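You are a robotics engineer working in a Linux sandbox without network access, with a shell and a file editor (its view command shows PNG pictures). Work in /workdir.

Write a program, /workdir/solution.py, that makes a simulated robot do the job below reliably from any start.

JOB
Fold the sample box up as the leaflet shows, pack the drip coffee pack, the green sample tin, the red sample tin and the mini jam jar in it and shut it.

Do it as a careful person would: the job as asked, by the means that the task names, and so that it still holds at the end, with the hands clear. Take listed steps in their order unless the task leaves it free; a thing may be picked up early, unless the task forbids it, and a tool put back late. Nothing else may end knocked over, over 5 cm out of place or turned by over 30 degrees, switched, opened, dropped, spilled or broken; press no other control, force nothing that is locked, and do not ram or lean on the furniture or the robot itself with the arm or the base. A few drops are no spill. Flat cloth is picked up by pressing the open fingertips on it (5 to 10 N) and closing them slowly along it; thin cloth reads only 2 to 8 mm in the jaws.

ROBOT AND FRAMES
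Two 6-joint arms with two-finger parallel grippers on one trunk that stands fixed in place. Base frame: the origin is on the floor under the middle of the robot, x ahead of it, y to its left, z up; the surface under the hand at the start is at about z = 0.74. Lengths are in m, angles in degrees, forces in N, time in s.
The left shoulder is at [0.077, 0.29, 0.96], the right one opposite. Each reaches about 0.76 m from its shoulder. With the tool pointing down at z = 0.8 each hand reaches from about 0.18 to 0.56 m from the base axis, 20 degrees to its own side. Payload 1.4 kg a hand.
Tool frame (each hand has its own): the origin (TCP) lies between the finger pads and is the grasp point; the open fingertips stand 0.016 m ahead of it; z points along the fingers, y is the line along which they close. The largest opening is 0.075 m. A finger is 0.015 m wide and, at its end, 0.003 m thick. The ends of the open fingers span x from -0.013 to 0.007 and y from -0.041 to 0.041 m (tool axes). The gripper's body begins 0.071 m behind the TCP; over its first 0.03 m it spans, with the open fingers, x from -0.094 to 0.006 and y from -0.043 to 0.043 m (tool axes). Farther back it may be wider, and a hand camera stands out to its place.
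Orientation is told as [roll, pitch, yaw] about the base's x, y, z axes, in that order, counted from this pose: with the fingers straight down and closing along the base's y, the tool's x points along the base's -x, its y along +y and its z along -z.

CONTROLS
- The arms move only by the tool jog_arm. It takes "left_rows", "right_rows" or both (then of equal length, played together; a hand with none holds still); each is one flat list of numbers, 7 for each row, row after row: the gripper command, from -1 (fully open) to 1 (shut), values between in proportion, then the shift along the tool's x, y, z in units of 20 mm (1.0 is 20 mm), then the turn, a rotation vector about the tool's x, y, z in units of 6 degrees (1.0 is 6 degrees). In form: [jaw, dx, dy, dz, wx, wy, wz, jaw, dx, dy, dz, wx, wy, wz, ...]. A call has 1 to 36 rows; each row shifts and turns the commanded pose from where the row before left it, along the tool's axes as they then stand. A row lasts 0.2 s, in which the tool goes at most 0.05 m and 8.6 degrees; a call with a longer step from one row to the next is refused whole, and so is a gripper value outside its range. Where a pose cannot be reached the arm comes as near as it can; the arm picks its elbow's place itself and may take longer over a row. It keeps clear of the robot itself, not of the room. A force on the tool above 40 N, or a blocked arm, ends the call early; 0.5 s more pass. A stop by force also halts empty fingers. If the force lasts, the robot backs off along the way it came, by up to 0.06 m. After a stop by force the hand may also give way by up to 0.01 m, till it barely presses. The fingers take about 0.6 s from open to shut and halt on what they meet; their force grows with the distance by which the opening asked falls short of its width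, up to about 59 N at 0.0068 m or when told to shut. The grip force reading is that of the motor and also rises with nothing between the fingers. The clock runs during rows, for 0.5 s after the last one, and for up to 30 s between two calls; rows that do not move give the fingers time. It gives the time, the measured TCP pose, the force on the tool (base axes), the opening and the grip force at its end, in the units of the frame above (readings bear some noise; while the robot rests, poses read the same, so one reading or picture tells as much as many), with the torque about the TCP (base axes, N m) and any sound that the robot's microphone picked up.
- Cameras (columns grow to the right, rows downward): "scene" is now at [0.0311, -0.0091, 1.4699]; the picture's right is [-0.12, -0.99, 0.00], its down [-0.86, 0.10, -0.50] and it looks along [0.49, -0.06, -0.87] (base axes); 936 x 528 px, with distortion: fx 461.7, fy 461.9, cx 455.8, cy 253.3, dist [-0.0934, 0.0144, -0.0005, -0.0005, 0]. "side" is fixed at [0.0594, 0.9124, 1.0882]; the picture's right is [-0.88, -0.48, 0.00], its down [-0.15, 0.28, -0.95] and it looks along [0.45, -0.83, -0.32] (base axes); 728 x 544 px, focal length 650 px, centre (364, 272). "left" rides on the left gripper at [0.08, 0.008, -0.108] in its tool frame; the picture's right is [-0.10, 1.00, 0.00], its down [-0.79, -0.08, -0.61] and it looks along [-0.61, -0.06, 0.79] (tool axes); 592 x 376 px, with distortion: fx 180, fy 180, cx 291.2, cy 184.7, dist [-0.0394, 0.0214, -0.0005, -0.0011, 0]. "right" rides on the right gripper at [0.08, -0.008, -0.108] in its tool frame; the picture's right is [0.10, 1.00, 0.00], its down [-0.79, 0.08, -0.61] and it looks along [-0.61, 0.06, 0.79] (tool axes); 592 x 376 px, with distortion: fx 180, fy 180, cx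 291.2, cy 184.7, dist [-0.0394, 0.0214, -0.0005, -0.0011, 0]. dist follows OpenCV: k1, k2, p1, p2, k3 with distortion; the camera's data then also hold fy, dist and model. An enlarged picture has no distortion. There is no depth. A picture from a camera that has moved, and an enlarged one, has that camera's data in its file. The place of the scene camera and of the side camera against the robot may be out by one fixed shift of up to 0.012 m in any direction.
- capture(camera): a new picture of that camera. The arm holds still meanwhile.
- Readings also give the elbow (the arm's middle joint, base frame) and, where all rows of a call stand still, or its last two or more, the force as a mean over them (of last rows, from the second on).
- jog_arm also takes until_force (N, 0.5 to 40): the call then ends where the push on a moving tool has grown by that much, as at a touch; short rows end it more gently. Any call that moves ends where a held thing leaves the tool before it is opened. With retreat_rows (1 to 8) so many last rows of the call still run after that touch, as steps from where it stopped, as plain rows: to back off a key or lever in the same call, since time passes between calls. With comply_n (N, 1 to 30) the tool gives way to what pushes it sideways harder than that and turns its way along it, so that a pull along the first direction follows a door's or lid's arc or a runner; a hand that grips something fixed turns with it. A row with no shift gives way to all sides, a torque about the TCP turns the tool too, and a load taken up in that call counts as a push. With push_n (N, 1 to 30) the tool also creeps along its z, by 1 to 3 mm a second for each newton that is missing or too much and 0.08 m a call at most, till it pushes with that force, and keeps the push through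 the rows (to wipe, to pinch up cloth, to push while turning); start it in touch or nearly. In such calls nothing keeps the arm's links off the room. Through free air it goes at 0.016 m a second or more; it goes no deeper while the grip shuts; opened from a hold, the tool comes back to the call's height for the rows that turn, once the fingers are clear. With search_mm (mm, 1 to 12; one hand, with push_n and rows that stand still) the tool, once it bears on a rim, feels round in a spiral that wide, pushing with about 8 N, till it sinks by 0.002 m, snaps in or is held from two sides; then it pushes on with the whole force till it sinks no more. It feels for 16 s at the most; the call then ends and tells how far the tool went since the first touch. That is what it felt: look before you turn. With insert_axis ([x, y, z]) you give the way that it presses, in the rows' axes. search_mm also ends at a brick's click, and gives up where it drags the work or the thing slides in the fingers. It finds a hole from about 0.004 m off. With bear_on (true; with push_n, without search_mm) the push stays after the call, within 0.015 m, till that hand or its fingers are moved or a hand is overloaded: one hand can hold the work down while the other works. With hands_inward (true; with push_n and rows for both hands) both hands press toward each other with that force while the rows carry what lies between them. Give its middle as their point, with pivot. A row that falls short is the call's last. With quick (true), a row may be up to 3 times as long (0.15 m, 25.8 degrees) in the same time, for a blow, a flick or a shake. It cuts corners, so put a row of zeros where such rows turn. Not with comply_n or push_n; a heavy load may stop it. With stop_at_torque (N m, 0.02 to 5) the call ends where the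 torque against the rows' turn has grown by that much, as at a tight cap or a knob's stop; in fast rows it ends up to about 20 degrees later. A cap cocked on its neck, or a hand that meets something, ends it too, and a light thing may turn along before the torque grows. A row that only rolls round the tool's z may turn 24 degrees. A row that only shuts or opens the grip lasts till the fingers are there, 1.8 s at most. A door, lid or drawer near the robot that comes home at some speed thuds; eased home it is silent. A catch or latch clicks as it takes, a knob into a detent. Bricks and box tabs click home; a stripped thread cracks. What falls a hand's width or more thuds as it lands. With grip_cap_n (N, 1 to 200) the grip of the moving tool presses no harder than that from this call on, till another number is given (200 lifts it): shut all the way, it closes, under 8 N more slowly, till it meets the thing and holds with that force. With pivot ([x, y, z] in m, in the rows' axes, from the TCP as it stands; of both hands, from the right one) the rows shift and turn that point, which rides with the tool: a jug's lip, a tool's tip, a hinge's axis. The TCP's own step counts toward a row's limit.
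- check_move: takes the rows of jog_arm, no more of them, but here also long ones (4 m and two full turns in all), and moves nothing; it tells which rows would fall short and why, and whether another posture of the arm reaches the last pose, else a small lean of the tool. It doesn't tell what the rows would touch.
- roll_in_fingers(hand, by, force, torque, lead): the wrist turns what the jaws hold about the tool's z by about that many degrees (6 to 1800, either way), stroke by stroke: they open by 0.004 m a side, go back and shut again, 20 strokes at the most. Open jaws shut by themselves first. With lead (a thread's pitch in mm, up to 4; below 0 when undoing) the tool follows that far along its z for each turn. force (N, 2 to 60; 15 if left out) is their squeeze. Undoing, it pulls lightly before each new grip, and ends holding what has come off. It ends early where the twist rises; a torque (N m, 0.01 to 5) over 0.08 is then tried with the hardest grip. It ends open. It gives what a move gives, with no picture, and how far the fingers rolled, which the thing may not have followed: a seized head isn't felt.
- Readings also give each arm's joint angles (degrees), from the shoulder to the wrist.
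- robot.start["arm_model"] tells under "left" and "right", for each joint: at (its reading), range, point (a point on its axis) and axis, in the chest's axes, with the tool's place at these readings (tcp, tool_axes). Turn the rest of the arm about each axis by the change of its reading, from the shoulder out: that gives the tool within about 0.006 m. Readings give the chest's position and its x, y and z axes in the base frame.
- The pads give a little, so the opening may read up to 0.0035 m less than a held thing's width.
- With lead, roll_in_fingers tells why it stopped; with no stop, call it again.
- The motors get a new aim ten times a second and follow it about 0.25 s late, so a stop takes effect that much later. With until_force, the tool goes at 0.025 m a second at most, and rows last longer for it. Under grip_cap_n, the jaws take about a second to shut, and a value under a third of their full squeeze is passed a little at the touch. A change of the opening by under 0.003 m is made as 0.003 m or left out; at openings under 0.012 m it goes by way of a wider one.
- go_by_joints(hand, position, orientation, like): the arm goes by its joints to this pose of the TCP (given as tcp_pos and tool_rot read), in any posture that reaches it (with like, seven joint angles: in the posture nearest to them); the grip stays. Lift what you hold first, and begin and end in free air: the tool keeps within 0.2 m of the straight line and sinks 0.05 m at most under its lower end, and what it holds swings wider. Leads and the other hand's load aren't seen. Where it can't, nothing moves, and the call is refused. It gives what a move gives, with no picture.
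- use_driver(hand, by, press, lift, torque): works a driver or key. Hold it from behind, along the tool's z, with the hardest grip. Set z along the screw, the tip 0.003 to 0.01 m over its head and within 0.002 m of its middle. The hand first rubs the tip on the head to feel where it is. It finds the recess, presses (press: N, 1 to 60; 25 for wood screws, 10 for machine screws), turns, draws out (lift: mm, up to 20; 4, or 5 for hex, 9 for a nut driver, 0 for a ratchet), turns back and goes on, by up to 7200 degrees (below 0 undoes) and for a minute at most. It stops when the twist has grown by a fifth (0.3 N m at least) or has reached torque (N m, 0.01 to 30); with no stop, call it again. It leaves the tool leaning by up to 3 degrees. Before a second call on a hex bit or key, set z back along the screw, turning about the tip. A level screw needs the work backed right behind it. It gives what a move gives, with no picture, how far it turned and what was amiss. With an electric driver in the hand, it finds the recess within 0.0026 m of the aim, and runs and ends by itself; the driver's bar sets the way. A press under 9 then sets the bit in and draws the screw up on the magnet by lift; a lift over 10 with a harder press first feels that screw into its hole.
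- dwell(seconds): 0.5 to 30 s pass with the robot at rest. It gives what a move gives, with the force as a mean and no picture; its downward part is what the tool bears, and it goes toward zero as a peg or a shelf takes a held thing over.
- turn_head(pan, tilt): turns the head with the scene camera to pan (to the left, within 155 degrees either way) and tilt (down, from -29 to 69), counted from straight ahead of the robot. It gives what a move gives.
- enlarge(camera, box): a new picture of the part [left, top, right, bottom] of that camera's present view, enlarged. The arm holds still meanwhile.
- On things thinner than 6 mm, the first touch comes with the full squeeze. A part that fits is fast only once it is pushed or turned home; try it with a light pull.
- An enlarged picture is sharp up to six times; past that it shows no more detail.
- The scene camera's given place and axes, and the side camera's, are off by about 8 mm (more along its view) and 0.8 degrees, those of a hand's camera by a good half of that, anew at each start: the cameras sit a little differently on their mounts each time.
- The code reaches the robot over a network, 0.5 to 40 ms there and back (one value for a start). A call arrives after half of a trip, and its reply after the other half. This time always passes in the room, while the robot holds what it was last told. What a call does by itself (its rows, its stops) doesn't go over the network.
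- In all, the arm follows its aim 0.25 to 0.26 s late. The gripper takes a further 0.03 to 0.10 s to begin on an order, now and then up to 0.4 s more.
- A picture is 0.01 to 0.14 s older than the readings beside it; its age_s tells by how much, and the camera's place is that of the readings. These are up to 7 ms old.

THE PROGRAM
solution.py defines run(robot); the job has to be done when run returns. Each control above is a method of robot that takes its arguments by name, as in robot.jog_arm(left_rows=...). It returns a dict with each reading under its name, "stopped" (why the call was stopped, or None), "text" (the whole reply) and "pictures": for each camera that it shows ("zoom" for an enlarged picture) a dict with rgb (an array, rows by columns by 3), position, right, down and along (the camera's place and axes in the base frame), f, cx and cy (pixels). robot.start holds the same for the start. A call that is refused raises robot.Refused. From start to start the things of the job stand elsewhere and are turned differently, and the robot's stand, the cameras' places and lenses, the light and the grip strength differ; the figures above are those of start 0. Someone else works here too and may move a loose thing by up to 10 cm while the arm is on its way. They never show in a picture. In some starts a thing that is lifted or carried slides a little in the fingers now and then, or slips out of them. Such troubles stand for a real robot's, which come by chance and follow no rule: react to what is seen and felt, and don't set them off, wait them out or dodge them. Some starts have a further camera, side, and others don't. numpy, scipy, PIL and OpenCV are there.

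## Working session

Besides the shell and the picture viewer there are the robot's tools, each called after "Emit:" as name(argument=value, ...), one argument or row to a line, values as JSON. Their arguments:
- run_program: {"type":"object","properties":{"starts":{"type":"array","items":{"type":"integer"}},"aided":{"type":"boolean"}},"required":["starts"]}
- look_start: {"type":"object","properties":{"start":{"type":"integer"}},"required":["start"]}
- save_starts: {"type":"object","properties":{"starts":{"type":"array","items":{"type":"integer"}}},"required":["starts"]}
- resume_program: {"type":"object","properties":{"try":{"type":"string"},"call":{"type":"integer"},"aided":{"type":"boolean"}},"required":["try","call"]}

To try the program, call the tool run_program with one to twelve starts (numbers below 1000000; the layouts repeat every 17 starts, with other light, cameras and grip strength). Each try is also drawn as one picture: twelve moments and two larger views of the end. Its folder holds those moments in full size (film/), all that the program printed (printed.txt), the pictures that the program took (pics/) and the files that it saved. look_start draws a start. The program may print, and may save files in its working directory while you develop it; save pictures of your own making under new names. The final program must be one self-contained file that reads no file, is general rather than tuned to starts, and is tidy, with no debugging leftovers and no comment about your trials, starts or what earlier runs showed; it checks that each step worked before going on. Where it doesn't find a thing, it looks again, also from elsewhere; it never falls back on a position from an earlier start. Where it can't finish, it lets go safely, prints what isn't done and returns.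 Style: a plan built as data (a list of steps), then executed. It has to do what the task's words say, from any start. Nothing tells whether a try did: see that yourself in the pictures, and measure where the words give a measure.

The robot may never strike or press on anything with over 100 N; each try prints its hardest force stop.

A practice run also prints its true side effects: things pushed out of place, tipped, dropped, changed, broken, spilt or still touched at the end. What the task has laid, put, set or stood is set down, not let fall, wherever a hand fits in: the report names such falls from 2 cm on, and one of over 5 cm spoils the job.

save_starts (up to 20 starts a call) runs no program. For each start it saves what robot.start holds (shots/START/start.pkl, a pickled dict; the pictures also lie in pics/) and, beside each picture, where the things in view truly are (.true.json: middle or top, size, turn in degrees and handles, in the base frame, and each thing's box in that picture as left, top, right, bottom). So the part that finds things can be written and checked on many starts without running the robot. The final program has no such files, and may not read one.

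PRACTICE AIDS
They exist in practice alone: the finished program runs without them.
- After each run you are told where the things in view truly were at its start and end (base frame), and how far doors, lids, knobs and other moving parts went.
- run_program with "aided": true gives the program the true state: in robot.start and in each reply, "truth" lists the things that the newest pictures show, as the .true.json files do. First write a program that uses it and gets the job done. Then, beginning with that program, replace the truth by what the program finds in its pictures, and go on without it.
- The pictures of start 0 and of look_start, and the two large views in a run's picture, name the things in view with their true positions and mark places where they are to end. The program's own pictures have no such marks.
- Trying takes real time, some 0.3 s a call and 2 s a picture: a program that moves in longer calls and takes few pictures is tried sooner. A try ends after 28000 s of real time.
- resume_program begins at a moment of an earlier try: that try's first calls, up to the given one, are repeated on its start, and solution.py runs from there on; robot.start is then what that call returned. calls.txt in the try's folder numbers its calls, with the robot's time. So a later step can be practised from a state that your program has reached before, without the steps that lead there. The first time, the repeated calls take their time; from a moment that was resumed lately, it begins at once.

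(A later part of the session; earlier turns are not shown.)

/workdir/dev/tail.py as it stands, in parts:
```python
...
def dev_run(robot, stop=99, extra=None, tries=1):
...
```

```bash
cd /workdir && wc -l src/*.py dev/tail.py && cat dev/build.sh && cat /tmp/body.py && cat dev/logs.sh && cat src/z_plan.py
```

```text
  241 src/a_model.py
  249 src/b_sight.py
  124 src/b_things.py
  334 src/c_hand.py
  132 src/d_job.py
  264 src/e_move.py
  155 src/f_fold.py
  138 src/g_front.py
  194 src/h_lid.py
   45 src/z_plan.py
  129 dev/tail.py
 2005 total
cd /workdir; cat src/*.py dev/tail.py /tmp/body.py > solution.py; python3 -m py_compile solution.py
TRACE['shut the lid']=('B Lid Fl',[1,2])
def run(robot): dev_run(robot)
# logs of the newest batch
n=$(ls /workdir/runs | tail -1 | cut -d_ -f1); for d in /workdir/runs/${n}_*; do echo "#### $(basename $d)"; cat $d/log.txt | grep -v "${2:-zzzz}" | cut -c1-${1:-150}; done


# --------------------------------------------------------------------------- the plan

PLAN = [
    ("find the flat box", find_blank),
    ("calibrate the left arm", partial(calibrate, side="left")),
    ("calibrate the right arm", partial(calibrate, side="right")),
    ("find the samples", find_samples),
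    ("clear the work place", clear_work_place),
    ("lay the blank out", partial(move_box, pose=first_pose)),
    ("fold the right wall up", partial(fold, name="right wall", goal=72, top=138)),
    ("set the box straight", partial(move_box, pose=folding_pose)),
    ("fold the left wall up", partial(fold, name="left wall", goal=72, top=138, lean=-15)),
    ("fold the back ears in", fold_back_ears),
    ("fold the front ears in", fold_front_ears),
    ("crease the wall top", partial(fold, name="wall top", goal=14, top=78, along=-0.01, lean=-11, last_roll=31, dwell=0)),
    ("close the front wall", close_front_wall),
    ("set the box for packing", partial(move_box, pose=packing_pose)),
    ("check the back ears", check_back_ears),
    ("fold the flap up", partial(fold, name="flap", goal=48, top=112, lean=-10)),
    ("fold the right wing up", partial(fold, name="right wing", goal=82, top=150)),
    ("fold the left wing up", partial(fold, name="left wing", goal=82, top=150, lean=-15)),
    ("pack the coffee pack", partial(pack, name="coffee pack")),
    ("pack the green tin", partial(pack, name="green tin")),
    ("pack the red tin", partial(pack, name="red tin")),
    ("pack the jam jar", partial(pack, name="jam jar")),
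    ("shut the lid", shut_lid),
]


def run(robot):
    job = Job(robot)
    for number, (name, step) in enumerate(PLAN):
        for _ in range(3):
            try:
                step(job)
                break
            except (Trouble, robot.Refused) as trouble:
                print(f"Trouble with '{name}': {trouble}")
                job.clear_hands()
        else:
            print("Not done:", "; ".join(name for name, _ in PLAN[number:]))
            return
    print("The box is folded, packed and shut.")
```

```bash
cd /workdir && cat dev/tail.py
```

```text
# ============ dev harness ============
import pickle, glob, time, traceback, os, copy
np.set_printoptions(precision=1, suppress=True, linewidth=220)
_log = open('log.txt', 'w'); _views = []; _truth = {}; _J = [None]; _t0 = time.time()
SH = {'left side': 'left wall', 'right side': 'right wall', 'lid flap': 'flap', 'left lid wing': 'left wing', 'right lid wing': 'right wing'}
AB = {'left wall': 'L', 'right wall': 'R', 'left front ear': 'LFe', 'right front ear': 'RFe', 'left back ear': 'LBe', 'right back ear': 'RBe', 'front wall': 'F', 'wall top': 'T', 'inner wall': 'I', 'back wall': 'B', 'lid': 'Lid', 'flap': 'Fl', 'left wing': 'LW', 'right wing': 'RW'}
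def log(*a): print(f"{_J[0].link.state['time_s']:.0f}" if _J[0] else '', *a, file=_log, flush=True)
def _note(r):
    for t in r.get('truth', []):
        n = t['name'].replace('sample box ', ''); n = SH.get(n, n)
        if n == 'sample tin':
            old = [k for k in _truth if k.startswith('tin')]
            n = min(old, key=lambda k: np.linalg.norm(np.subtract(_truth[k]['centre'], t['centre']))) if old else 'tin0'
            if old and len(old) < 2 and np.linalg.norm(np.subtract(_truth[n]['centre'], t['centre'])) > 0.04: n = 'tin1'
        _truth[n] = t
def true_box():
    if 'sample box' not in _truth: return None
    t = _truth['sample box']; b = Box(t['centre'], t['yaw'])
    for k in NAMES[1:]: b.angle[k] = _truth.get(k, {}).get('now', 0.)
    return b
def st(*names):
    b = true_box()
    if b is None: return ''
    return f"[{b.centre[0]:.3f} {b.centre[1]:.3f} y{b.yaw:.0f} t{_truth['sample box']['tilt']} " + ' '.join(f'{v}={b.angle[k]:.0f}' for k, v in AB.items() if v in names or k in names or (not names and abs(b.angle[k]) > 1.5)) + ']'
TRACE = {}; _calls = [0]; _last = ['']
def _call(self, control, _f=Link.call, **kw):
    try: r = _f(self, control, **kw)
    except self.robot.Refused as e: log('   !! refused', control, str(e)[:140]); raise
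    _note(r); _calls[0] += 1
    odd = [str(v) for k, v in r.items() if ('reach' in k or k == 'stopped') and v] + [l for l in r['text'].split('\n') if l.startswith('heard')]
    msg = ' '.join(odd).split(' (the readings')[0].split('; ')[0].replace('the force on the tool passed its limit at', 'force')[:100]
    if odd and not ('would meet' in msg and _last[0] == 'meet'): log('   !!', msg, [f.name for f in traceback.extract_stack() if f.name not in ('move', 'insist', '_call', 'follow')][-1])
    for key, (names, ax) in TRACE.items():
        if key in str(_step[0]) and control == 'jog_arm':
            J = _J[0]; h = J.left if 'left_rows' in kw else J.right; fn = [f.name for f in traceback.extract_stack() if f.name not in ('move', 'insist', '_call', 'follow', 'settle')][-1]
            if fn in ('travel', 'rise', 'hold_down', 'let_go'): continue
            tip = lambda f: (J.box.of(h.tip(f))[ax] * 1000).round().astype(int)
            log('    ', h.name[0], fn[:6], tip(1), tip(-1) if h.width > 0.002 else '', f'w{h.width * 1000:.0f} g{r[h.name + "_grasp_force"]:.0f}', ((true_box().centre - J.box.centre)[:2] * 1000).round().astype(int) if _truth else '', st(*names.split()).split(' t')[-1][:-1])
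    _last[0] = 'meet' if 'would meet' in msg else ''
    return r
Link.call = _call
def _picture(self, camera):
    r = self.robot.capture(camera=camera); _note(r); p = r['pictures'][camera]; _calls[0] += 1; J = _J[0]
    rec = dict(camera=camera, pic={**p, 'rgb': cv2.imencode('.jpg', np.asarray(p['rgb'], np.uint8), [1, 97, cv2.IMWRITE_JPEG_SAMPLING_FACTOR, cv2.IMWRITE_JPEG_SAMPLING_FACTOR_444])[1]}, truth=dict(_truth), fresh=[t['name'] for t in r.get('truth', [])], job=_snap(J, 'room'), step=_step[0])
    with open('views.pkl', 'ab') as f: pickle.dump(rec, f)
    return p
Link.picture = _picture
def _plain(o):
    if isinstance(o, (list, tuple)): return type(o)(_plain(v) for v in o)
    if isinstance(o, dict): return {k: _plain(v) for k, v in o.items()}
    if type(o).__name__ in ('Hand', 'Arm', 'Box', 'Aim', 'Sample', 'Room'): return {'__class__': type(o).__name__, **{k: _plain(v) for k, v in vars(o).items() if k not in ('link', 'tint')}}
    return copy.deepcopy(o)
def _live(o, link):
    if isinstance(o, (list, tuple)): return type(o)(_live(v, link) for v in o)
    if isinstance(o, dict) and '__class__' in o:
        x = object.__new__(globals()[o['__class__']]); vars(x).update({k: _live(v, link) for k, v in o.items() if k != '__class__'})
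        if o['__class__'] == 'Hand': x.link = link
        if o['__class__'] == 'Sample': y = [s for s in samples() if s.name == x.name][0]; vars(y).update({k: v for k, v in vars(x).items() if k not in ('slot', 'grip', 'size', 'neck')}); return y
        return x
    if isinstance(o, dict): return {k: _live(v, link) for k, v in o.items()}
    return o
def _snap(J, *skip):
    d = _plain({k: v for k, v in vars(J).items() if k not in ('link', 'hands') + skip})
    return d, {k: v for k, v in J.link.state.items() if k not in ('pictures', 'truth')}
def _restore(snap, robot):
    J = object.__new__(Job); J.link = Link(robot); J.link.state = {**snap[1], **robot.start}
    vars(J).update(_live(snap[0], J.link)); J.hands = [J.left, J.right]; return J
_step = [0]
def dev_run(robot, stop=99, extra=None, tries=1):
    first = 0
    if robot.start['time_s'] > 0:
        best = None
        for f in sorted(glob.glob('/workdir/runs/*/steps.pkl'))[::-1][:40]:
            if os.path.getsize(f) < 10: continue
            for s in pickle.load(open(f, 'rb')):
                d = abs(s['job'][1]['time_s'] - robot.start['time_s'])
                if d < 2.5 and all(np.allclose(s['job'][1][h + '_tcp_pos'], robot.start[h + '_tcp_pos'], atol=4e-3) for h in HANDS) and (best is None or d < best[0] - 1e-6): best = d, f, s
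        s = best[2]; J = _J[0] = _restore(s['job'], robot); _truth.update(s['truth']); _calls[0] = s['call']
        first = [p[0] for p in PLAN].index(s['name']) if s['name'] in [p[0] for p in PLAN] else s['step']; log('resumed', best[1], s['name'], round(best[0], 2))
    else: J = _J[0] = Job(robot)
    _note(robot.start); steps = []
    for i in range(first, len(PLAN) + 1):
        name = PLAN[i][0] if i < len(PLAN) else 'end'; _step[0] = name
        steps.append(dict(step=i, name=name, job=_snap(J), truth=dict(_truth), call=_calls[0])); pickle.dump(steps, open('steps.pkl', 'wb'))
        log(f'== {i} {name} (call {_calls[0]}, real {time.time() - _t0:.0f})', st())
        if i == len(PLAN) or i >= stop: break
        for k in range(tries):
            try: PLAN[i][1](J); break
            except Exception as e:
                log('FAILED', repr(e), [(f.name, f.lineno) for f in traceback.extract_tb(e.__traceback__)][1:], st())
                if k == tries - 1 or not isinstance(e, (Trouble, robot.Refused)): return
                J.clear_hands()
    if extra: extra(J)
def _cal(self, views, _f=Hand.calibrate):
    e = _f(self, views)
    if len(views) > 6 or e.max() > 0.004: log('cal', self.name, len(views), self.arm.offsets, self.arm.shift * 1000, self.mount[:3] * 1000, np.degrees(self.mount[3:]), e * 1000)
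    return e
Hand.calibrate = _cal
def _fit(view, box, unsure, _f=fit_box):
    with open('views.pkl', 'ab') as f: pickle.dump(dict(fit=len(view), box=_plain(box), unsure=unsure, truth=dict(_truth), step=_step[0]), f)
    t = time.process_time(); b = _f(view, box, unsure); T = true_box()
    if b is None: log('  fit FAILED', st()); return b
    s = f'  fit {(b.centre - box.centre)[:2] * 1000} {b.yaw - box.yaw:.0f}'
    if T: s += f' err {(b.centre - T.centre)[:2] * 1000} {b.yaw - T.yaw:.1f} ' + ' '.join(f'{AB[k]}={b.angle[k]:.0f}/{T.angle[k]:.0f}' for k in NAMES[1:] if k in unsure or abs(b.angle[k] - T.angle[k]) > 6)
    else: s += ' ' + ' '.join(f'{AB[k]}={b.angle[k]:.0f}' for k in unsure)
    log(s, f'({time.process_time() - t:.1f}s)'); return b
fit_box = _fit
def true_sample(s):
    c = [t for k, t in _truth.items() if s.name.split()[-1] in k and 'centre' in t]
    return min(c, key=lambda t: np.linalg.norm(t['centre'][:2] - s.place[:2])) if c else None
def _fs(view, s, reach, twirl=9, _f=fit_sample):
    p = s.place; c = _f(view, s, reach, twirl); t = true_sample(s)
    if c < 0.9 or (t and np.linalg.norm(s.place[:2] - t['centre'][:2]) > 0.02) or (t and t['tilt']) or not t: log(f'  {s.name} {c:.2f} {s.place[:2] * 1000} moved {(s.place - p)[:2] * 1000}', f"err {(s.place[:2] - t['centre'][:2]) * 1000} z{t['centre'][2]} t{t['tilt']}" if t else '')
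    return c
fit_sample = _fs
def _holds(hand, s, _f=holds):
    ok = _f(hand, s)
    if not ok: log('  not held', hand.width)
    return ok
holds = _holds
def mark(name):
    steps = pickle.load(open('steps.pkl', 'rb')); J = _J[0]
    steps.append(dict(step=steps[-1]['step'], name=name, job=_snap(J), truth=dict(_truth), call=_calls[0])); pickle.dump(steps, open('steps.pkl', 'wb'))
    log(f'-- {name} (call {_calls[0]})')
def marked(f):
    def g(*a, **k): mark(f.__name__); return f(*a, **k)
    return g
```

```bash
cd /workdir && cat > /tmp/body.py <<'E'
def run(robot): dev_run(robot, tries=2)
E
sh dev/build.sh && nproc && free -g | head -2 && df -h /workdir | tail -1 && du -sh runs
```

```text
2
               total        used        free      shared  buff/cache   available
Mem:               3           0           3           0           0           3
/dev/vda        252G  3.2G   78G   4% /
1.7G	runs
```

Emit:
run_program(
  starts=[1,2,4,5,7,12],
  aided=true,
)

```text
start 1: the program ran to its end; ended at 1041 s after 799 calls; force stops 1, the hardest at 40 N; side effects: sb box lid is still touched; picture: runs/119_start1/film.png
truly, at the start (base frame, m): sample box middle [0.365, 0.077, 0.741], turned 9.0 degrees; drip coffee pack middle [0.269, -0.268, 0.754], turned -153.0 degrees; sample box inside top [0.365, 0.079, 0.743], turned 9.0 degrees; sample tin middle [0.543, -0.178, 0.754], turned -13.0 degrees; sample tin middle [0.379, -0.226, 0.754], turned 1.0 degrees; mini jam jar middle [0.284, -0.163, 0.757], turned 156.0 degrees; sample box left side middle [0.255, 0.06, 0.741], turned to 0.0 degrees (shut 90.0, open 0.0); sample box inner wall middle [0.389, -0.082, 0.741], turned to 0.0 degrees (shut 90.0, open 0.0); sample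 box left front ear middle [0.271, -0.044, 0.741], turned to -0.0 degrees (shut 90.0, open 0.0); sample box left back ear middle [0.239, 0.163, 0.741], turned to 0.0 degrees (shut 90.0, open 0.0); sample box wall top middle [0.385, -0.054, 0.741], turned to -0.0 degrees (shut 90.0, open 0.0); sample box front wall middle [0.381, -0.026, 0.741], turned to -0.0 degrees (shut 90.0, open 0.0); sample box back wall middle [0.349, 0.18, 0.741], turned to -0.0 degrees (shut 90.0, open 0.0); sample box left lid wing middle [0.234, 0.266, 0.741], turned to 0.0 degrees (shut 90.0, open 0.0); sample box right side middle [0.475, 0.094, 0.741], turned to 0.0 degrees (shut 90.0, open 0.0); sample box lid middle [0.334, 0.278, 0.741], turned to 0.0 degrees (shut 90.0, open 0.0)
truly, at the end (base frame, m): sample box middle [0.381, 0.071, 0.741], turned -2.0 degrees; drip coffee pack middle [0.349, 0.101, 0.757], turned 178.0 degrees; sample box inside top [0.381, 0.072, 0.743], turned -2.0 degrees; sample tin middle [0.346, 0.046, 0.757], turned 14.0 degrees; sample tin middle [0.415, 0.043, 0.757], turned 14.0 degrees; mini jam jar middle [0.423, 0.107, 0.76], turned -146.0 degrees; sample box wall top middle [0.378, -0.005, 0.792], turned to 79.9 degrees (shut 90.0, open 0.0); sample box left front ear middle [0.321, -0.003, 0.767], turned to 89.6 degrees (shut 90.0, open 0.0); sample box lid middle [0.381, 0.078, 0.788], turned to 95.0 degrees (shut 90.0, open 0.0); sample box lid flap middle [0.378, 0.003, 0.764], turned to 84.7 degrees (shut 90.0, open 0.0); sample box inner wall middle [0.378, -0.002, 0.768], turned to 99.3 degrees (shut 90.0, open 0.0); sample box front wall middle [0.378, -0.009, 0.767], turned to 89.5 degrees (shut 90.0, open 0.0); sample box left lid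 wing middle [0.299, 0.079, 0.769], turned to 87.9 degrees (shut 90.0, open 0.0); sample box left side middle [0.295, 0.074, 0.767], turned to 89.7 degrees (shut 90.0, open 0.0); sample box right front ear middle [0.435, -0.008, 0.767], turned to 89.6 degrees (shut 90.0, open 0.0); sample box left back ear middle [0.326, 0.149, 0.767], turned to 89.7 degrees (shut 90.0, open 0.0)
truly, parts that move: sample box left side turns from 90 (shut) to 0 (open) degrees: 0 at the start, 0 to 137 on the way, 89.7 at the end; sample box inner wall turns from 90 (shut) to 0 (open) degrees: 0 at the start, 0 to 110.5 on the way, 99.3 at the end; sample box left front ear turns from 90 (shut) to 0 (open) degrees: -0 at the start, -5 to 129.4 on the way, 89.6 at the end; sample box left back ear turns from 90 (shut) to 0 (open) degrees: 0 at the start, -5 to 163.3 on the way, 89.7 at the end; sample box wall top turns from 90 (shut) to 0 (open) degrees: -0 at the start, -0.1 to 96.8 on the way, 79.9 at the end; sample box front wall turns from 90 (shut) to 0 (open) degrees: -0 at the start, -0 to 96.7 on the way, 89.5 at the end; sample box back wall turns from 90 (shut) to 0 (open) degrees: -0 at the start, -1.1 to 90.6 on the way, 88.2 at the end; sample box left lid wing turns from 90 (shut) to 0 (open) degrees: 0 at the start, 0 to 151.6 on the way, 87.9 at the end

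start 2: the program ran to its end; ended at 825 s after 662 calls; force stops 4, the hardest at 40 N; side effects: none; picture: runs/119_start2/film.png
truly, at the start (base frame, m): sample box middle [0.479, 0.123, 0.741], turned -27.0 degrees; drip coffee pack middle [0.489, -0.297, 0.754], turned 61.0 degrees; sample box inside top [0.48, 0.124, 0.743], turned -27.0 degrees; sample tin middle [0.624, -0.115, 0.754], turned -159.0 degrees; sample tin middle [0.361, -0.121, 0.754], turned 11.0 degrees; mini jam jar middle [0.397, -0.198, 0.757], turned 133.0 degrees; sample box left front ear middle [0.332, 0.081, 0.741], turned to -0.0 degrees (shut 90.0, open 0.0); sample box inner wall middle [0.405, -0.02, 0.741], turned to -0.0 degrees (shut 90.0, open 0.0); sample box wall top middle [0.418, 0.005, 0.741], turned to -0.0 degrees (shut 90.0, open 0.0); sample box front wall middle [0.431, 0.03, 0.741], turned to -0.0 degrees (shut 90.0, open 0.0); sample box left side middle [0.38, 0.174, 0.741], turned to 0.0 degrees (shut 90.0, open 0.0); sample box right front ear middle [0.53, -0.022, 0.741], turned to -0.0 degrees (shut 90.0, open 0.0); sample box left back ear middle [0.428, 0.266, 0.741], turned to 0.0 degrees (shut 90.0, open 0.0); sample box right side middle [0.579, 0.071, 0.741], turned to 0.0 degrees (shut 90.0, open 0.0); sample box back wall middle [0.527, 0.215, 0.741], turned to -0.0 degrees (shut 90.0, open 0.0)
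truly, at the end (base frame, m): sample box middle [0.366, 0.198, 0.742], turned -72.0 degrees; drip coffee pack middle [0.489, -0.297, 0.754], turned 61.0 degrees; sample box inside top [0.367, 0.198, 0.743], turned -72.0 degrees; sample tin middle [0.548, -0.362, 0.755], turned -160.0 degrees; sample tin middle [0.342, -0.304, 0.755], turned 11.0 degrees; mini jam jar middle [0.401, -0.243, 0.757], turned 133.0 degrees; sample box left side middle [0.339, 0.281, 0.767], turned to 88.9 degrees (shut 90.0, open 0.0); sample box left front ear middle [0.276, 0.23, 0.767], turned to 89.6 degrees (shut 90.0, open 0.0); sample box left back ear middle [0.419, 0.277, 0.767], turned to 92.3 degrees (shut 90.0, open 0.0); sample box wall top middle [0.293, 0.175, 0.792], turned to 80.8 degrees (shut 90.0, open 0.0); sample box inner wall middle [0.297, 0.176, 0.768], turned to 98.2 degrees (shut 90.0, open 0.0); sample box front wall middle [0.29, 0.174, 0.767], turned to 89.5 degrees (shut 90.0, open 0.0); sample box left lid wing middle [0.531, 0.357, 0.742], turned to 0.6 degrees (shut 90.0, open 0.0); sample box back wall middle [0.465, 0.23, 0.742], turned to -0.2 degrees (shut 90.0, open 0.0); sample box right front ear middle [0.311, 0.12, 0.767], turned to 89.6 degrees (shut 90.0, open 0.0); sample box right back ear middle [0.454, 0.164, 0.767], turned to 93.6 degrees (shut 90.0, open 0.0)
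truly, parts that move: sample box left front ear turns from 90 (shut) to 0 (open) degrees: -0 at the start, -4.8 to 129.2 on the way, 89.6 at the end; sample box inner wall turns from 90 (shut) to 0 (open) degrees: -0 at the start, -0.1 to 109.2 on the way, 98.2 at the end; sample box wall top turns from 90 (shut) to 0 (open) degrees: -0 at the start, -0.1 to 98.4 on the way, 80.8 at the end; sample box front wall turns from 90 (shut) to 0 (open) degrees: -0 at the start, -0.1 to 98.6 on the way, 89.5 at the end; sample box left side turns from 90 (shut) to 0 (open) degrees: 0 at the start, -0.1 to 136.9 on the way, 88.9 at the end; sample box right front ear turns from 90 (shut) to 0 (open) degrees: -0 at the start, -0 to 128.5 on the way, 89.6 at the end; sample box left back ear turns from 90 (shut) to 0 (open) degrees: 0 at the start, -4.8 to 158.7 on the way, 92.3 at the end; sample box right side turns from 90 (shut) to 0 (open) degrees: 0 at the start, -0.1 to 129.8 on the way, 88.7 at the end

start 4: the program ran to its end; ended at 838 s after 668 calls; force stops 0; side effects: sb box is still touched; picture: runs/119_start4/film.png
truly, at the start (base frame, m): sample box middle [0.436, 0.275, 0.741], turned -3.0 degrees; drip coffee pack middle [0.329, -0.187, 0.754], turned -93.0 degrees; sample box inside top [0.436, 0.277, 0.743], turned -3.0 degrees; sample tin middle [0.542, -0.016, 0.754], turned 124.0 degrees; sample tin middle [0.418, -0.19, 0.754], turned 106.0 degrees; mini jam jar middle [0.386, -0.043, 0.757], turned 43.0 degrees; sample box left front ear middle [0.32, 0.176, 0.741], turned to -0.0 degrees (shut 90.0, open 0.0); sample box front wall middle [0.431, 0.171, 0.741], turned to -0.0 degrees (shut 90.0, open 0.0);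 sample box left side middle [0.325, 0.281, 0.741], turned to 0.0 degrees (shut 90.0, open 0.0); sample box wall top middle [0.43, 0.143, 0.741], turned to -0.0 degrees (shut 90.0, open 0.0); sample box inner wall middle [0.428, 0.115, 0.741], turned to 0.0 degrees (shut 90.0, open 0.0); sample box left back ear middle [0.33, 0.385, 0.741], turned to 0.0 degrees (shut 90.0, open 0.0); sample box right front ear middle [0.542, 0.165, 0.741], turned to -0.0 degrees (shut 90.0, open 0.0); sample box back wall middle [0.441, 0.38, 0.741], turned to -0.0 degrees (shut 90.0, open 0.0); sample box right side middle [0.548, 0.27, 0.741], turned to 0.0 degrees (shut 90.0, open 0.0); sample box right back ear middle [0.553, 0.374, 0.741], turned to 0.0 degrees (shut 90.0, open 0.0)
truly, at the end (base frame, m): sample box middle [0.41, 0.152, 0.741], turned -2.0 degrees; drip coffee pack middle [0.328, -0.276, 0.754], turned 179.0 degrees; sample box inside top [0.41, 0.154, 0.743], turned -2.0 degrees; sample tin middle [0.539, -0.339, 0.755], turned 124.0 degrees; sample tin middle [0.425, -0.256, 0.755], turned 106.0 degrees; mini jam jar middle [0.514, -0.258, 0.757], turned 43.0 degrees; sample box right back ear middle [0.478, 0.224, 0.772], turned to 93.8 degrees (shut 90.0, open 0.0); sample box right side middle [0.502, 0.149, 0.766], turned to 77.3 degrees (shut 90.0, open 0.0); sample box inner wall middle [0.405, 0.035, 0.785], turned to 72.9 degrees (shut 90.0, open 0.0); sample box back wall middle [0.414, 0.257, 0.742], turned to 0.0 degrees (shut 90.0, open 0.0); sample box left back ear middle [0.349, 0.23, 0.771], turned to 91.8 degrees (shut 90.0, open 0.0); sample box wall top middle [0.405, 0.024, 0.762], turned to 28.2 degrees (shut 90.0, open 0.0); sample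 box left side middle [0.319, 0.156, 0.766], turned to 79.1 degrees (shut 90.0, open 0.0); sample box left front ear middle [0.343, 0.071, 0.771], turned to 73.6 degrees (shut 90.0, open 0.0); sample box front wall middle [0.406, 0.05, 0.75], turned to 20.7 degrees (shut 90.0, open 0.0); sample box right front ear middle [0.471, 0.066, 0.772], turned to 73.2 degrees (shut 90.0, open 0.0)
truly, parts that move: sample box left front ear turns from 90 (shut) to 0 (open) degrees: -0 at the start, -3.4 to 131.4 on the way, 73.6 at the end; sample box front wall turns from 90 (shut) to 0 (open) degrees: -0 at the start, -0.1 to 97.3 on the way, 20.7 at the end; sample box left side turns from 90 (shut) to 0 (open) degrees: 0 at the start, 0 to 136.2 on the way, 79.1 at the end; sample box wall top turns from 90 (shut) to 0 (open) degrees: -0 at the start, -0.2 to 56.6 on the way, 28.2 at the end; sample box inner wall turns from 90 (shut) to 0 (open) degrees: 0 at the start, -0.1 to 123.4 on the way, 72.9 at the end; sample box left back ear turns from 90 (shut) to 0 (open) degrees: 0 at the start, -3.3 to 159.8 on the way, 91.8 at the end; sample box right front ear turns from 90 (shut) to 0 (open) degrees: -0 at the start, -0 to 132 on the way, 73.2 at the end; sample box back wall turns from 90 (shut) to 0 (open) degrees: -0 at the start, -1.1 to 2 on the way, 0 at the end

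start 5: the program ran to its end; ended at 538 s after 428 calls; force stops 1, the hardest at 40 N; side effects: none; picture: runs/119_start5/film.png
truly, at the start (base frame, m): sample box middle [0.428, 0.017, 0.741], turned -19.0 degrees; drip coffee pack middle [0.536, -0.227, 0.754], turned -85.0 degrees; sample box inside top [0.428, 0.018, 0.743], turned -19.0 degrees; sample tin middle [0.306, -0.239, 0.754], turned 66.0 degrees; sample tin middle [0.651, -0.175, 0.754], turned -82.0 degrees; mini jam jar middle [0.404, -0.294, 0.757], turned -66.0 degrees; sample box left side middle [0.323, 0.053, 0.741], turned to 0.0 degrees (shut 90.0, open 0.0); sample box left front ear middle [0.288, -0.046, 0.741], turned to -0.0 degrees (shut 90.0, open 0.0); sample box left back ear middle [0.357, 0.151, 0.741], turned to 0.0 degrees (shut 90.0, open 0.0); sample box front wall middle [0.393, -0.082, 0.741], turned to -0.0 degrees (shut 90.0, open 0.0); sample box wall top middle [0.384, -0.109, 0.741], turned to -0.0 degrees (shut 90.0, open 0.0); sample box inner wall middle [0.375, -0.135, 0.741], turned to -0.0 degrees (shut 90.0, open 0.0); sample box back wall middle [0.462, 0.115, 0.741], turned to -0.0 degrees (shut 90.0, open 0.0); sample box left lid wing middle [0.401, 0.245, 0.741], turned to 0.0 degrees (shut 90.0, open 0.0); sample box right side middle [0.533, -0.02, 0.741], turned to 0.0 degrees (shut 90.0, open 0.0); sample box right front ear middle [0.498, -0.119, 0.741], turned to -0.0 degrees (shut 90.0, open 0.0)
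truly, at the end (base frame, m): sample box middle [0.395, 0.219, 0.742], turned -3.0 degrees; drip coffee pack middle [0.536, -0.284, 0.754], turned 179.0 degrees; sample box inside top [0.395, 0.22, 0.743], turned -3.0 degrees; sample tin middle [0.307, -0.264, 0.755], turned 65.0 degrees; sample tin middle [0.553, -0.374, 0.755], turned -83.0 degrees; mini jam jar middle [0.404, -0.294, 0.757], turned -66.0 degrees; sample box left lid wing middle [0.303, 0.429, 0.742], turned to 0.0 degrees (shut 90.0, open 0.0); sample box left back ear middle [0.331, 0.295, 0.774], turned to 94.2 degrees (shut 90.0, open 0.0); sample box lid middle [0.404, 0.422, 0.741], turned to 0.3 degrees (shut 90.0, open 0.0); sample box lid flap middle [0.408, 0.516, 0.742], turned to 0.0 degrees (shut 90.0, open 0.0); sample box back wall middle [0.4, 0.323, 0.742], turned to -0.4 degrees (shut 90.0, open 0.0); sample box left side middle [0.301, 0.223, 0.766], turned to 72.3 degrees (shut 90.0, open 0.0); sample box right back ear middle [0.464, 0.289, 0.773], turned to 94.6 degrees (shut 90.0, open 0.0); sample box right lid wing middle [0.505, 0.42, 0.742], turned to 0.0 degrees (shut 90.0, open 0.0); sample box left front ear middle [0.324, 0.138, 0.774], turned to 74.3 degrees (shut 90.0, open 0.0); sample box right side middle [0.488, 0.214, 0.766], turned to 74.9 degrees (shut 90.0, open 0.0)
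truly, parts that move: sample box left side turns from 90 (shut) to 0 (open) degrees: 0 at the start, 0 to 136.2 on the way, 72.3 at the end; sample box left front ear turns from 90 (shut) to 0 (open) degrees: -0 at the start, -3.5 to 129.3 on the way, 74.3 at the end; sample box left back ear turns from 90 (shut) to 0 (open) degrees: 0 at the start, -3.5 to 162.7 on the way, 94.2 at the end; sample box front wall turns from 90 (shut) to 0 (open) degrees: -0 at the start, -1 to 62.7 on the way, 9.6 at the end; sample box wall top turns from 90 (shut) to 0 (open) degrees: -0 at the start, -0.1 to 37.9 on the way, 7 at the end; sample box inner wall turns from 90 (shut) to 0 (open) degrees: -0 at the start, -0 to 24.9 on the way, 6 at the end; sample box back wall turns from 90 (shut) to 0 (open) degrees: -0 at the start, -0.4 to 1 on the way, -0.4 at the end; sample box left lid wing turns from 90 (shut) to 0 (open) degrees: 0 at the start, 0 to 0 on the way, 0 at the end

start 7: the program ran to its end; ended at 1247 s after 954 calls; force stops 2, the hardest at 40 N; side effects: sb green is still touched; picture: runs/119_start7/film.png
truly, at the start (base frame, m): sample box middle [0.464, 0.292, 0.741], turned -2.0 degrees; drip coffee pack middle [0.442, -0.17, 0.754], turned 165.0 degrees; sample box inside top [0.465, 0.294, 0.743], turned -2.0 degrees; sample tin middle [0.531, -0.031, 0.754], turned 179.0 degrees; sample tin middle [0.407, -0.069, 0.754], turned 104.0 degrees; mini jam jar middle [0.531, 0.048, 0.757], turned -122.0 degrees; sample box left front ear middle [0.349, 0.192, 0.741], turned to -0.0 degrees (shut 90.0, open 0.0); sample box left side middle [0.353, 0.297, 0.741], turned to 0.0 degrees (shut 90.0, open 0.0); sample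 box wall top middle [0.459, 0.159, 0.741], turned to -0.0 degrees (shut 90.0, open 0.0); sample box front wall middle [0.46, 0.188, 0.741], turned to -0.0 degrees (shut 90.0, open 0.0); sample box inner wall middle [0.458, 0.132, 0.741], turned to 0.0 degrees (shut 90.0, open 0.0); sample box left back ear middle [0.357, 0.4, 0.741], turned to 0.0 degrees (shut 90.0, open 0.0); sample box right front ear middle [0.571, 0.182, 0.741], turned to -0.0 degrees (shut 90.0, open 0.0); sample box back wall middle [0.469, 0.396, 0.741], turned to -0.0 degrees (shut 90.0, open 0.0); sample box right side middle [0.576, 0.287, 0.741], turned to 0.0 degrees (shut 90.0, open 0.0); sample box left lid wing middle [0.372, 0.503, 0.741], turned to 0.0 degrees (shut 90.0, open 0.0)
truly, at the end (base frame, m): sample box middle [0.415, 0.138, 0.741], turned -26.0 degrees; drip coffee pack middle [0.398, 0.181, 0.757], turned 154.0 degrees; sample box inside top [0.416, 0.14, 0.743], turned -26.0 degrees; sample tin middle [0.355, 0.117, 0.757], turned 163.0 degrees; sample tin middle [0.426, 0.084, 0.757], turned 140.0 degrees; mini jam jar middle [0.466, 0.151, 0.76], turned -102.0 degrees; sample box left front ear middle [0.33, 0.095, 0.767], turned to 89.6 degrees (shut 90.0, open 0.0); sample box inner wall middle [0.384, 0.073, 0.768], turned to 98.5 degrees (shut 90.0, open 0.0); sample box wall top middle [0.382, 0.07, 0.792], turned to 80.6 degrees (shut 90.0, open 0.0); sample box front wall middle [0.38, 0.067, 0.767], turned to 89.5 degrees (shut 90.0, open 0.0); sample box left side middle [0.337, 0.176, 0.767], turned to 89.2 degrees (shut 90.0, open 0.0); sample box lid middle [0.451, 0.214, 0.851], turned to 57.0 degrees (shut 90.0, open 0.0); sample box lid flap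 middle [0.438, 0.187, 0.941], turned to -6.3 degrees (shut 90.0, open 0.0); sample box right front ear middle [0.434, 0.045, 0.767], turned to 89.6 degrees (shut 90.0, open 0.0); sample box left back ear middle [0.395, 0.233, 0.767], turned to 88.3 degrees (shut 90.0, open 0.0); sample box left lid wing middle [0.368, 0.233, 0.848], turned to 87.5 degrees (shut 90.0, open 0.0)
truly, parts that move: sample box left front ear turns from 90 (shut) to 0 (open) degrees: -0 at the start, -5.9 to 131.6 on the way, 89.6 at the end; sample box left side turns from 90 (shut) to 0 (open) degrees: 0 at the start, 0 to 137.4 on the way, 89.2 at the end; sample box wall top turns from 90 (shut) to 0 (open) degrees: -0 at the start, -0.1 to 98.6 on the way, 80.6 at the end; sample box front wall turns from 90 (shut) to 0 (open) degrees: -0 at the start, -0.9 to 99.3 on the way, 89.5 at the end; sample box inner wall turns from 90 (shut) to 0 (open) degrees: 0 at the start, -0.2 to 107.9 on the way, 98.5 at the end; sample box left back ear turns from 90 (shut) to 0 (open) degrees: 0 at the start, -5.9 to 163.8 on the way, 88.3 at the end; sample box right front ear turns from 90 (shut) to 0 (open) degrees: -0 at the start, -0.7 to 131.7 on the way, 89.6 at the end; sample box back wall turns from 90 (shut) to 0 (open) degrees: -0 at the start, -1.7 to 90.7 on the way, 52.8 at the end

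start 12: the program ran to its end; ended at 932 s after 714 calls; force stops 0; side effects: sb coffee was dropped, not set down; drip coffee pack was let fall 6 cm into its place; picture: runs/119_start12/film.png
truly, at the start (base frame, m): sample box middle [0.353, 0.104, 0.741], turned 1.0 degrees; drip coffee pack middle [0.291, -0.306, 0.754], turned -16.0 degrees; sample box inside top [0.353, 0.105, 0.743], turned 1.0 degrees; sample tin middle [0.35, -0.15, 0.754], turned 6.0 degrees; sample tin middle [0.428, -0.322, 0.754], turned -27.0 degrees; mini jam jar middle [0.236, -0.138, 0.757], turned -81.0 degrees; sample box left front ear middle [0.244, -0.004, 0.741], turned to -0.0 degrees (shut 90.0, open 0.0); sample box left side middle [0.242, 0.101, 0.741], turned to 0.0 degrees (shut 90.0, open 0.0); sample box front wall middle [0.356, -0.001, 0.741], turned to -0.0 degrees (shut 90.0, open 0.0); sample box wall top middle [0.356, -0.029, 0.741], turned to -0.0 degrees (shut 90.0, open 0.0); sample box inner wall middle [0.357, -0.057, 0.741], turned to -0.0 degrees (shut 90.0, open 0.0); sample box left back ear middle [0.24, 0.205, 0.741], turned to 0.0 degrees (shut 90.0, open 0.0); sample box back wall middle [0.351, 0.208, 0.741], turned to -0.0 degrees (shut 90.0, open 0.0); sample box right front ear middle [0.467, 0.001, 0.741], turned to -0.0 degrees (shut 90.0, open 0.0); sample box right side middle [0.465, 0.106, 0.741], turned to 0.0 degrees (shut 90.0, open 0.0); sample box right back ear middle [0.463, 0.21, 0.741], turned to 0.0 degrees (shut 90.0, open 0.0)
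truly, at the end (base frame, m): sample box middle [0.39, 0.058, 0.741], turned -16.0 degrees; drip coffee pack middle [0.358, 0.101, 0.757], turned -14.0 degrees; sample tin middle [0.348, 0.04, 0.758], turned 50.0 degrees; sample tin middle [0.419, 0.026, 0.758], turned 18.0 degrees; mini jam jar middle [0.437, 0.079, 0.76], turned -51.0 degrees; sample box left back ear middle [0.354, 0.147, 0.767], turned to 89.5 degrees (shut 90.0, open 0.0); sample box back wall middle [0.412, 0.134, 0.767], turned to 88.5 degrees (shut 90.0, open 0.0); sample box left lid wing middle [0.311, 0.084, 0.77], turned to 87.9 degrees (shut 90.0, open 0.0); sample box left side middle [0.306, 0.082, 0.767], turned to 89.5 degrees (shut 90.0, open 0.0)
truly, parts that move: sample box left front ear turns from 90 (shut) to 0 (open) degrees: -0 at the start, -0.1 to 128.9 on the way, 89.6 at the end; sample box left side turns from 90 (shut) to 0 (open) degrees: 0 at the start, 0 to 134 on the way, 89.5 at the end; sample box front wall turns from 90 (shut) to 0 (open) degrees: -0 at the start, -0 to 97.2 on the way, 89.5 at the end; sample box wall top turns from 90 (shut) to 0 (open) degrees: -0 at the start, -0.1 to 98.5 on the way, 80 at the end; sample box inner wall turns from 90 (shut) to 0 (open) degrees: -0 at the start, -0 to 109.6 on the way, 99.1 at the end; sample box left back ear turns from 90 (shut) to 0 (open) degrees: 0 at the start, 0 to 160.2 on the way, 89.5 at the end; sample box back wall turns from 90 (shut) to 0 (open) degrees: -0 at the start, -0.1 to 90.6 on the way, 88.5 at the end; sample box right front ear turns from 90 (shut) to 0 (open) degrees: -0 at the start, -0.1 to 130.4 on the way, 89.6 at the end
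```

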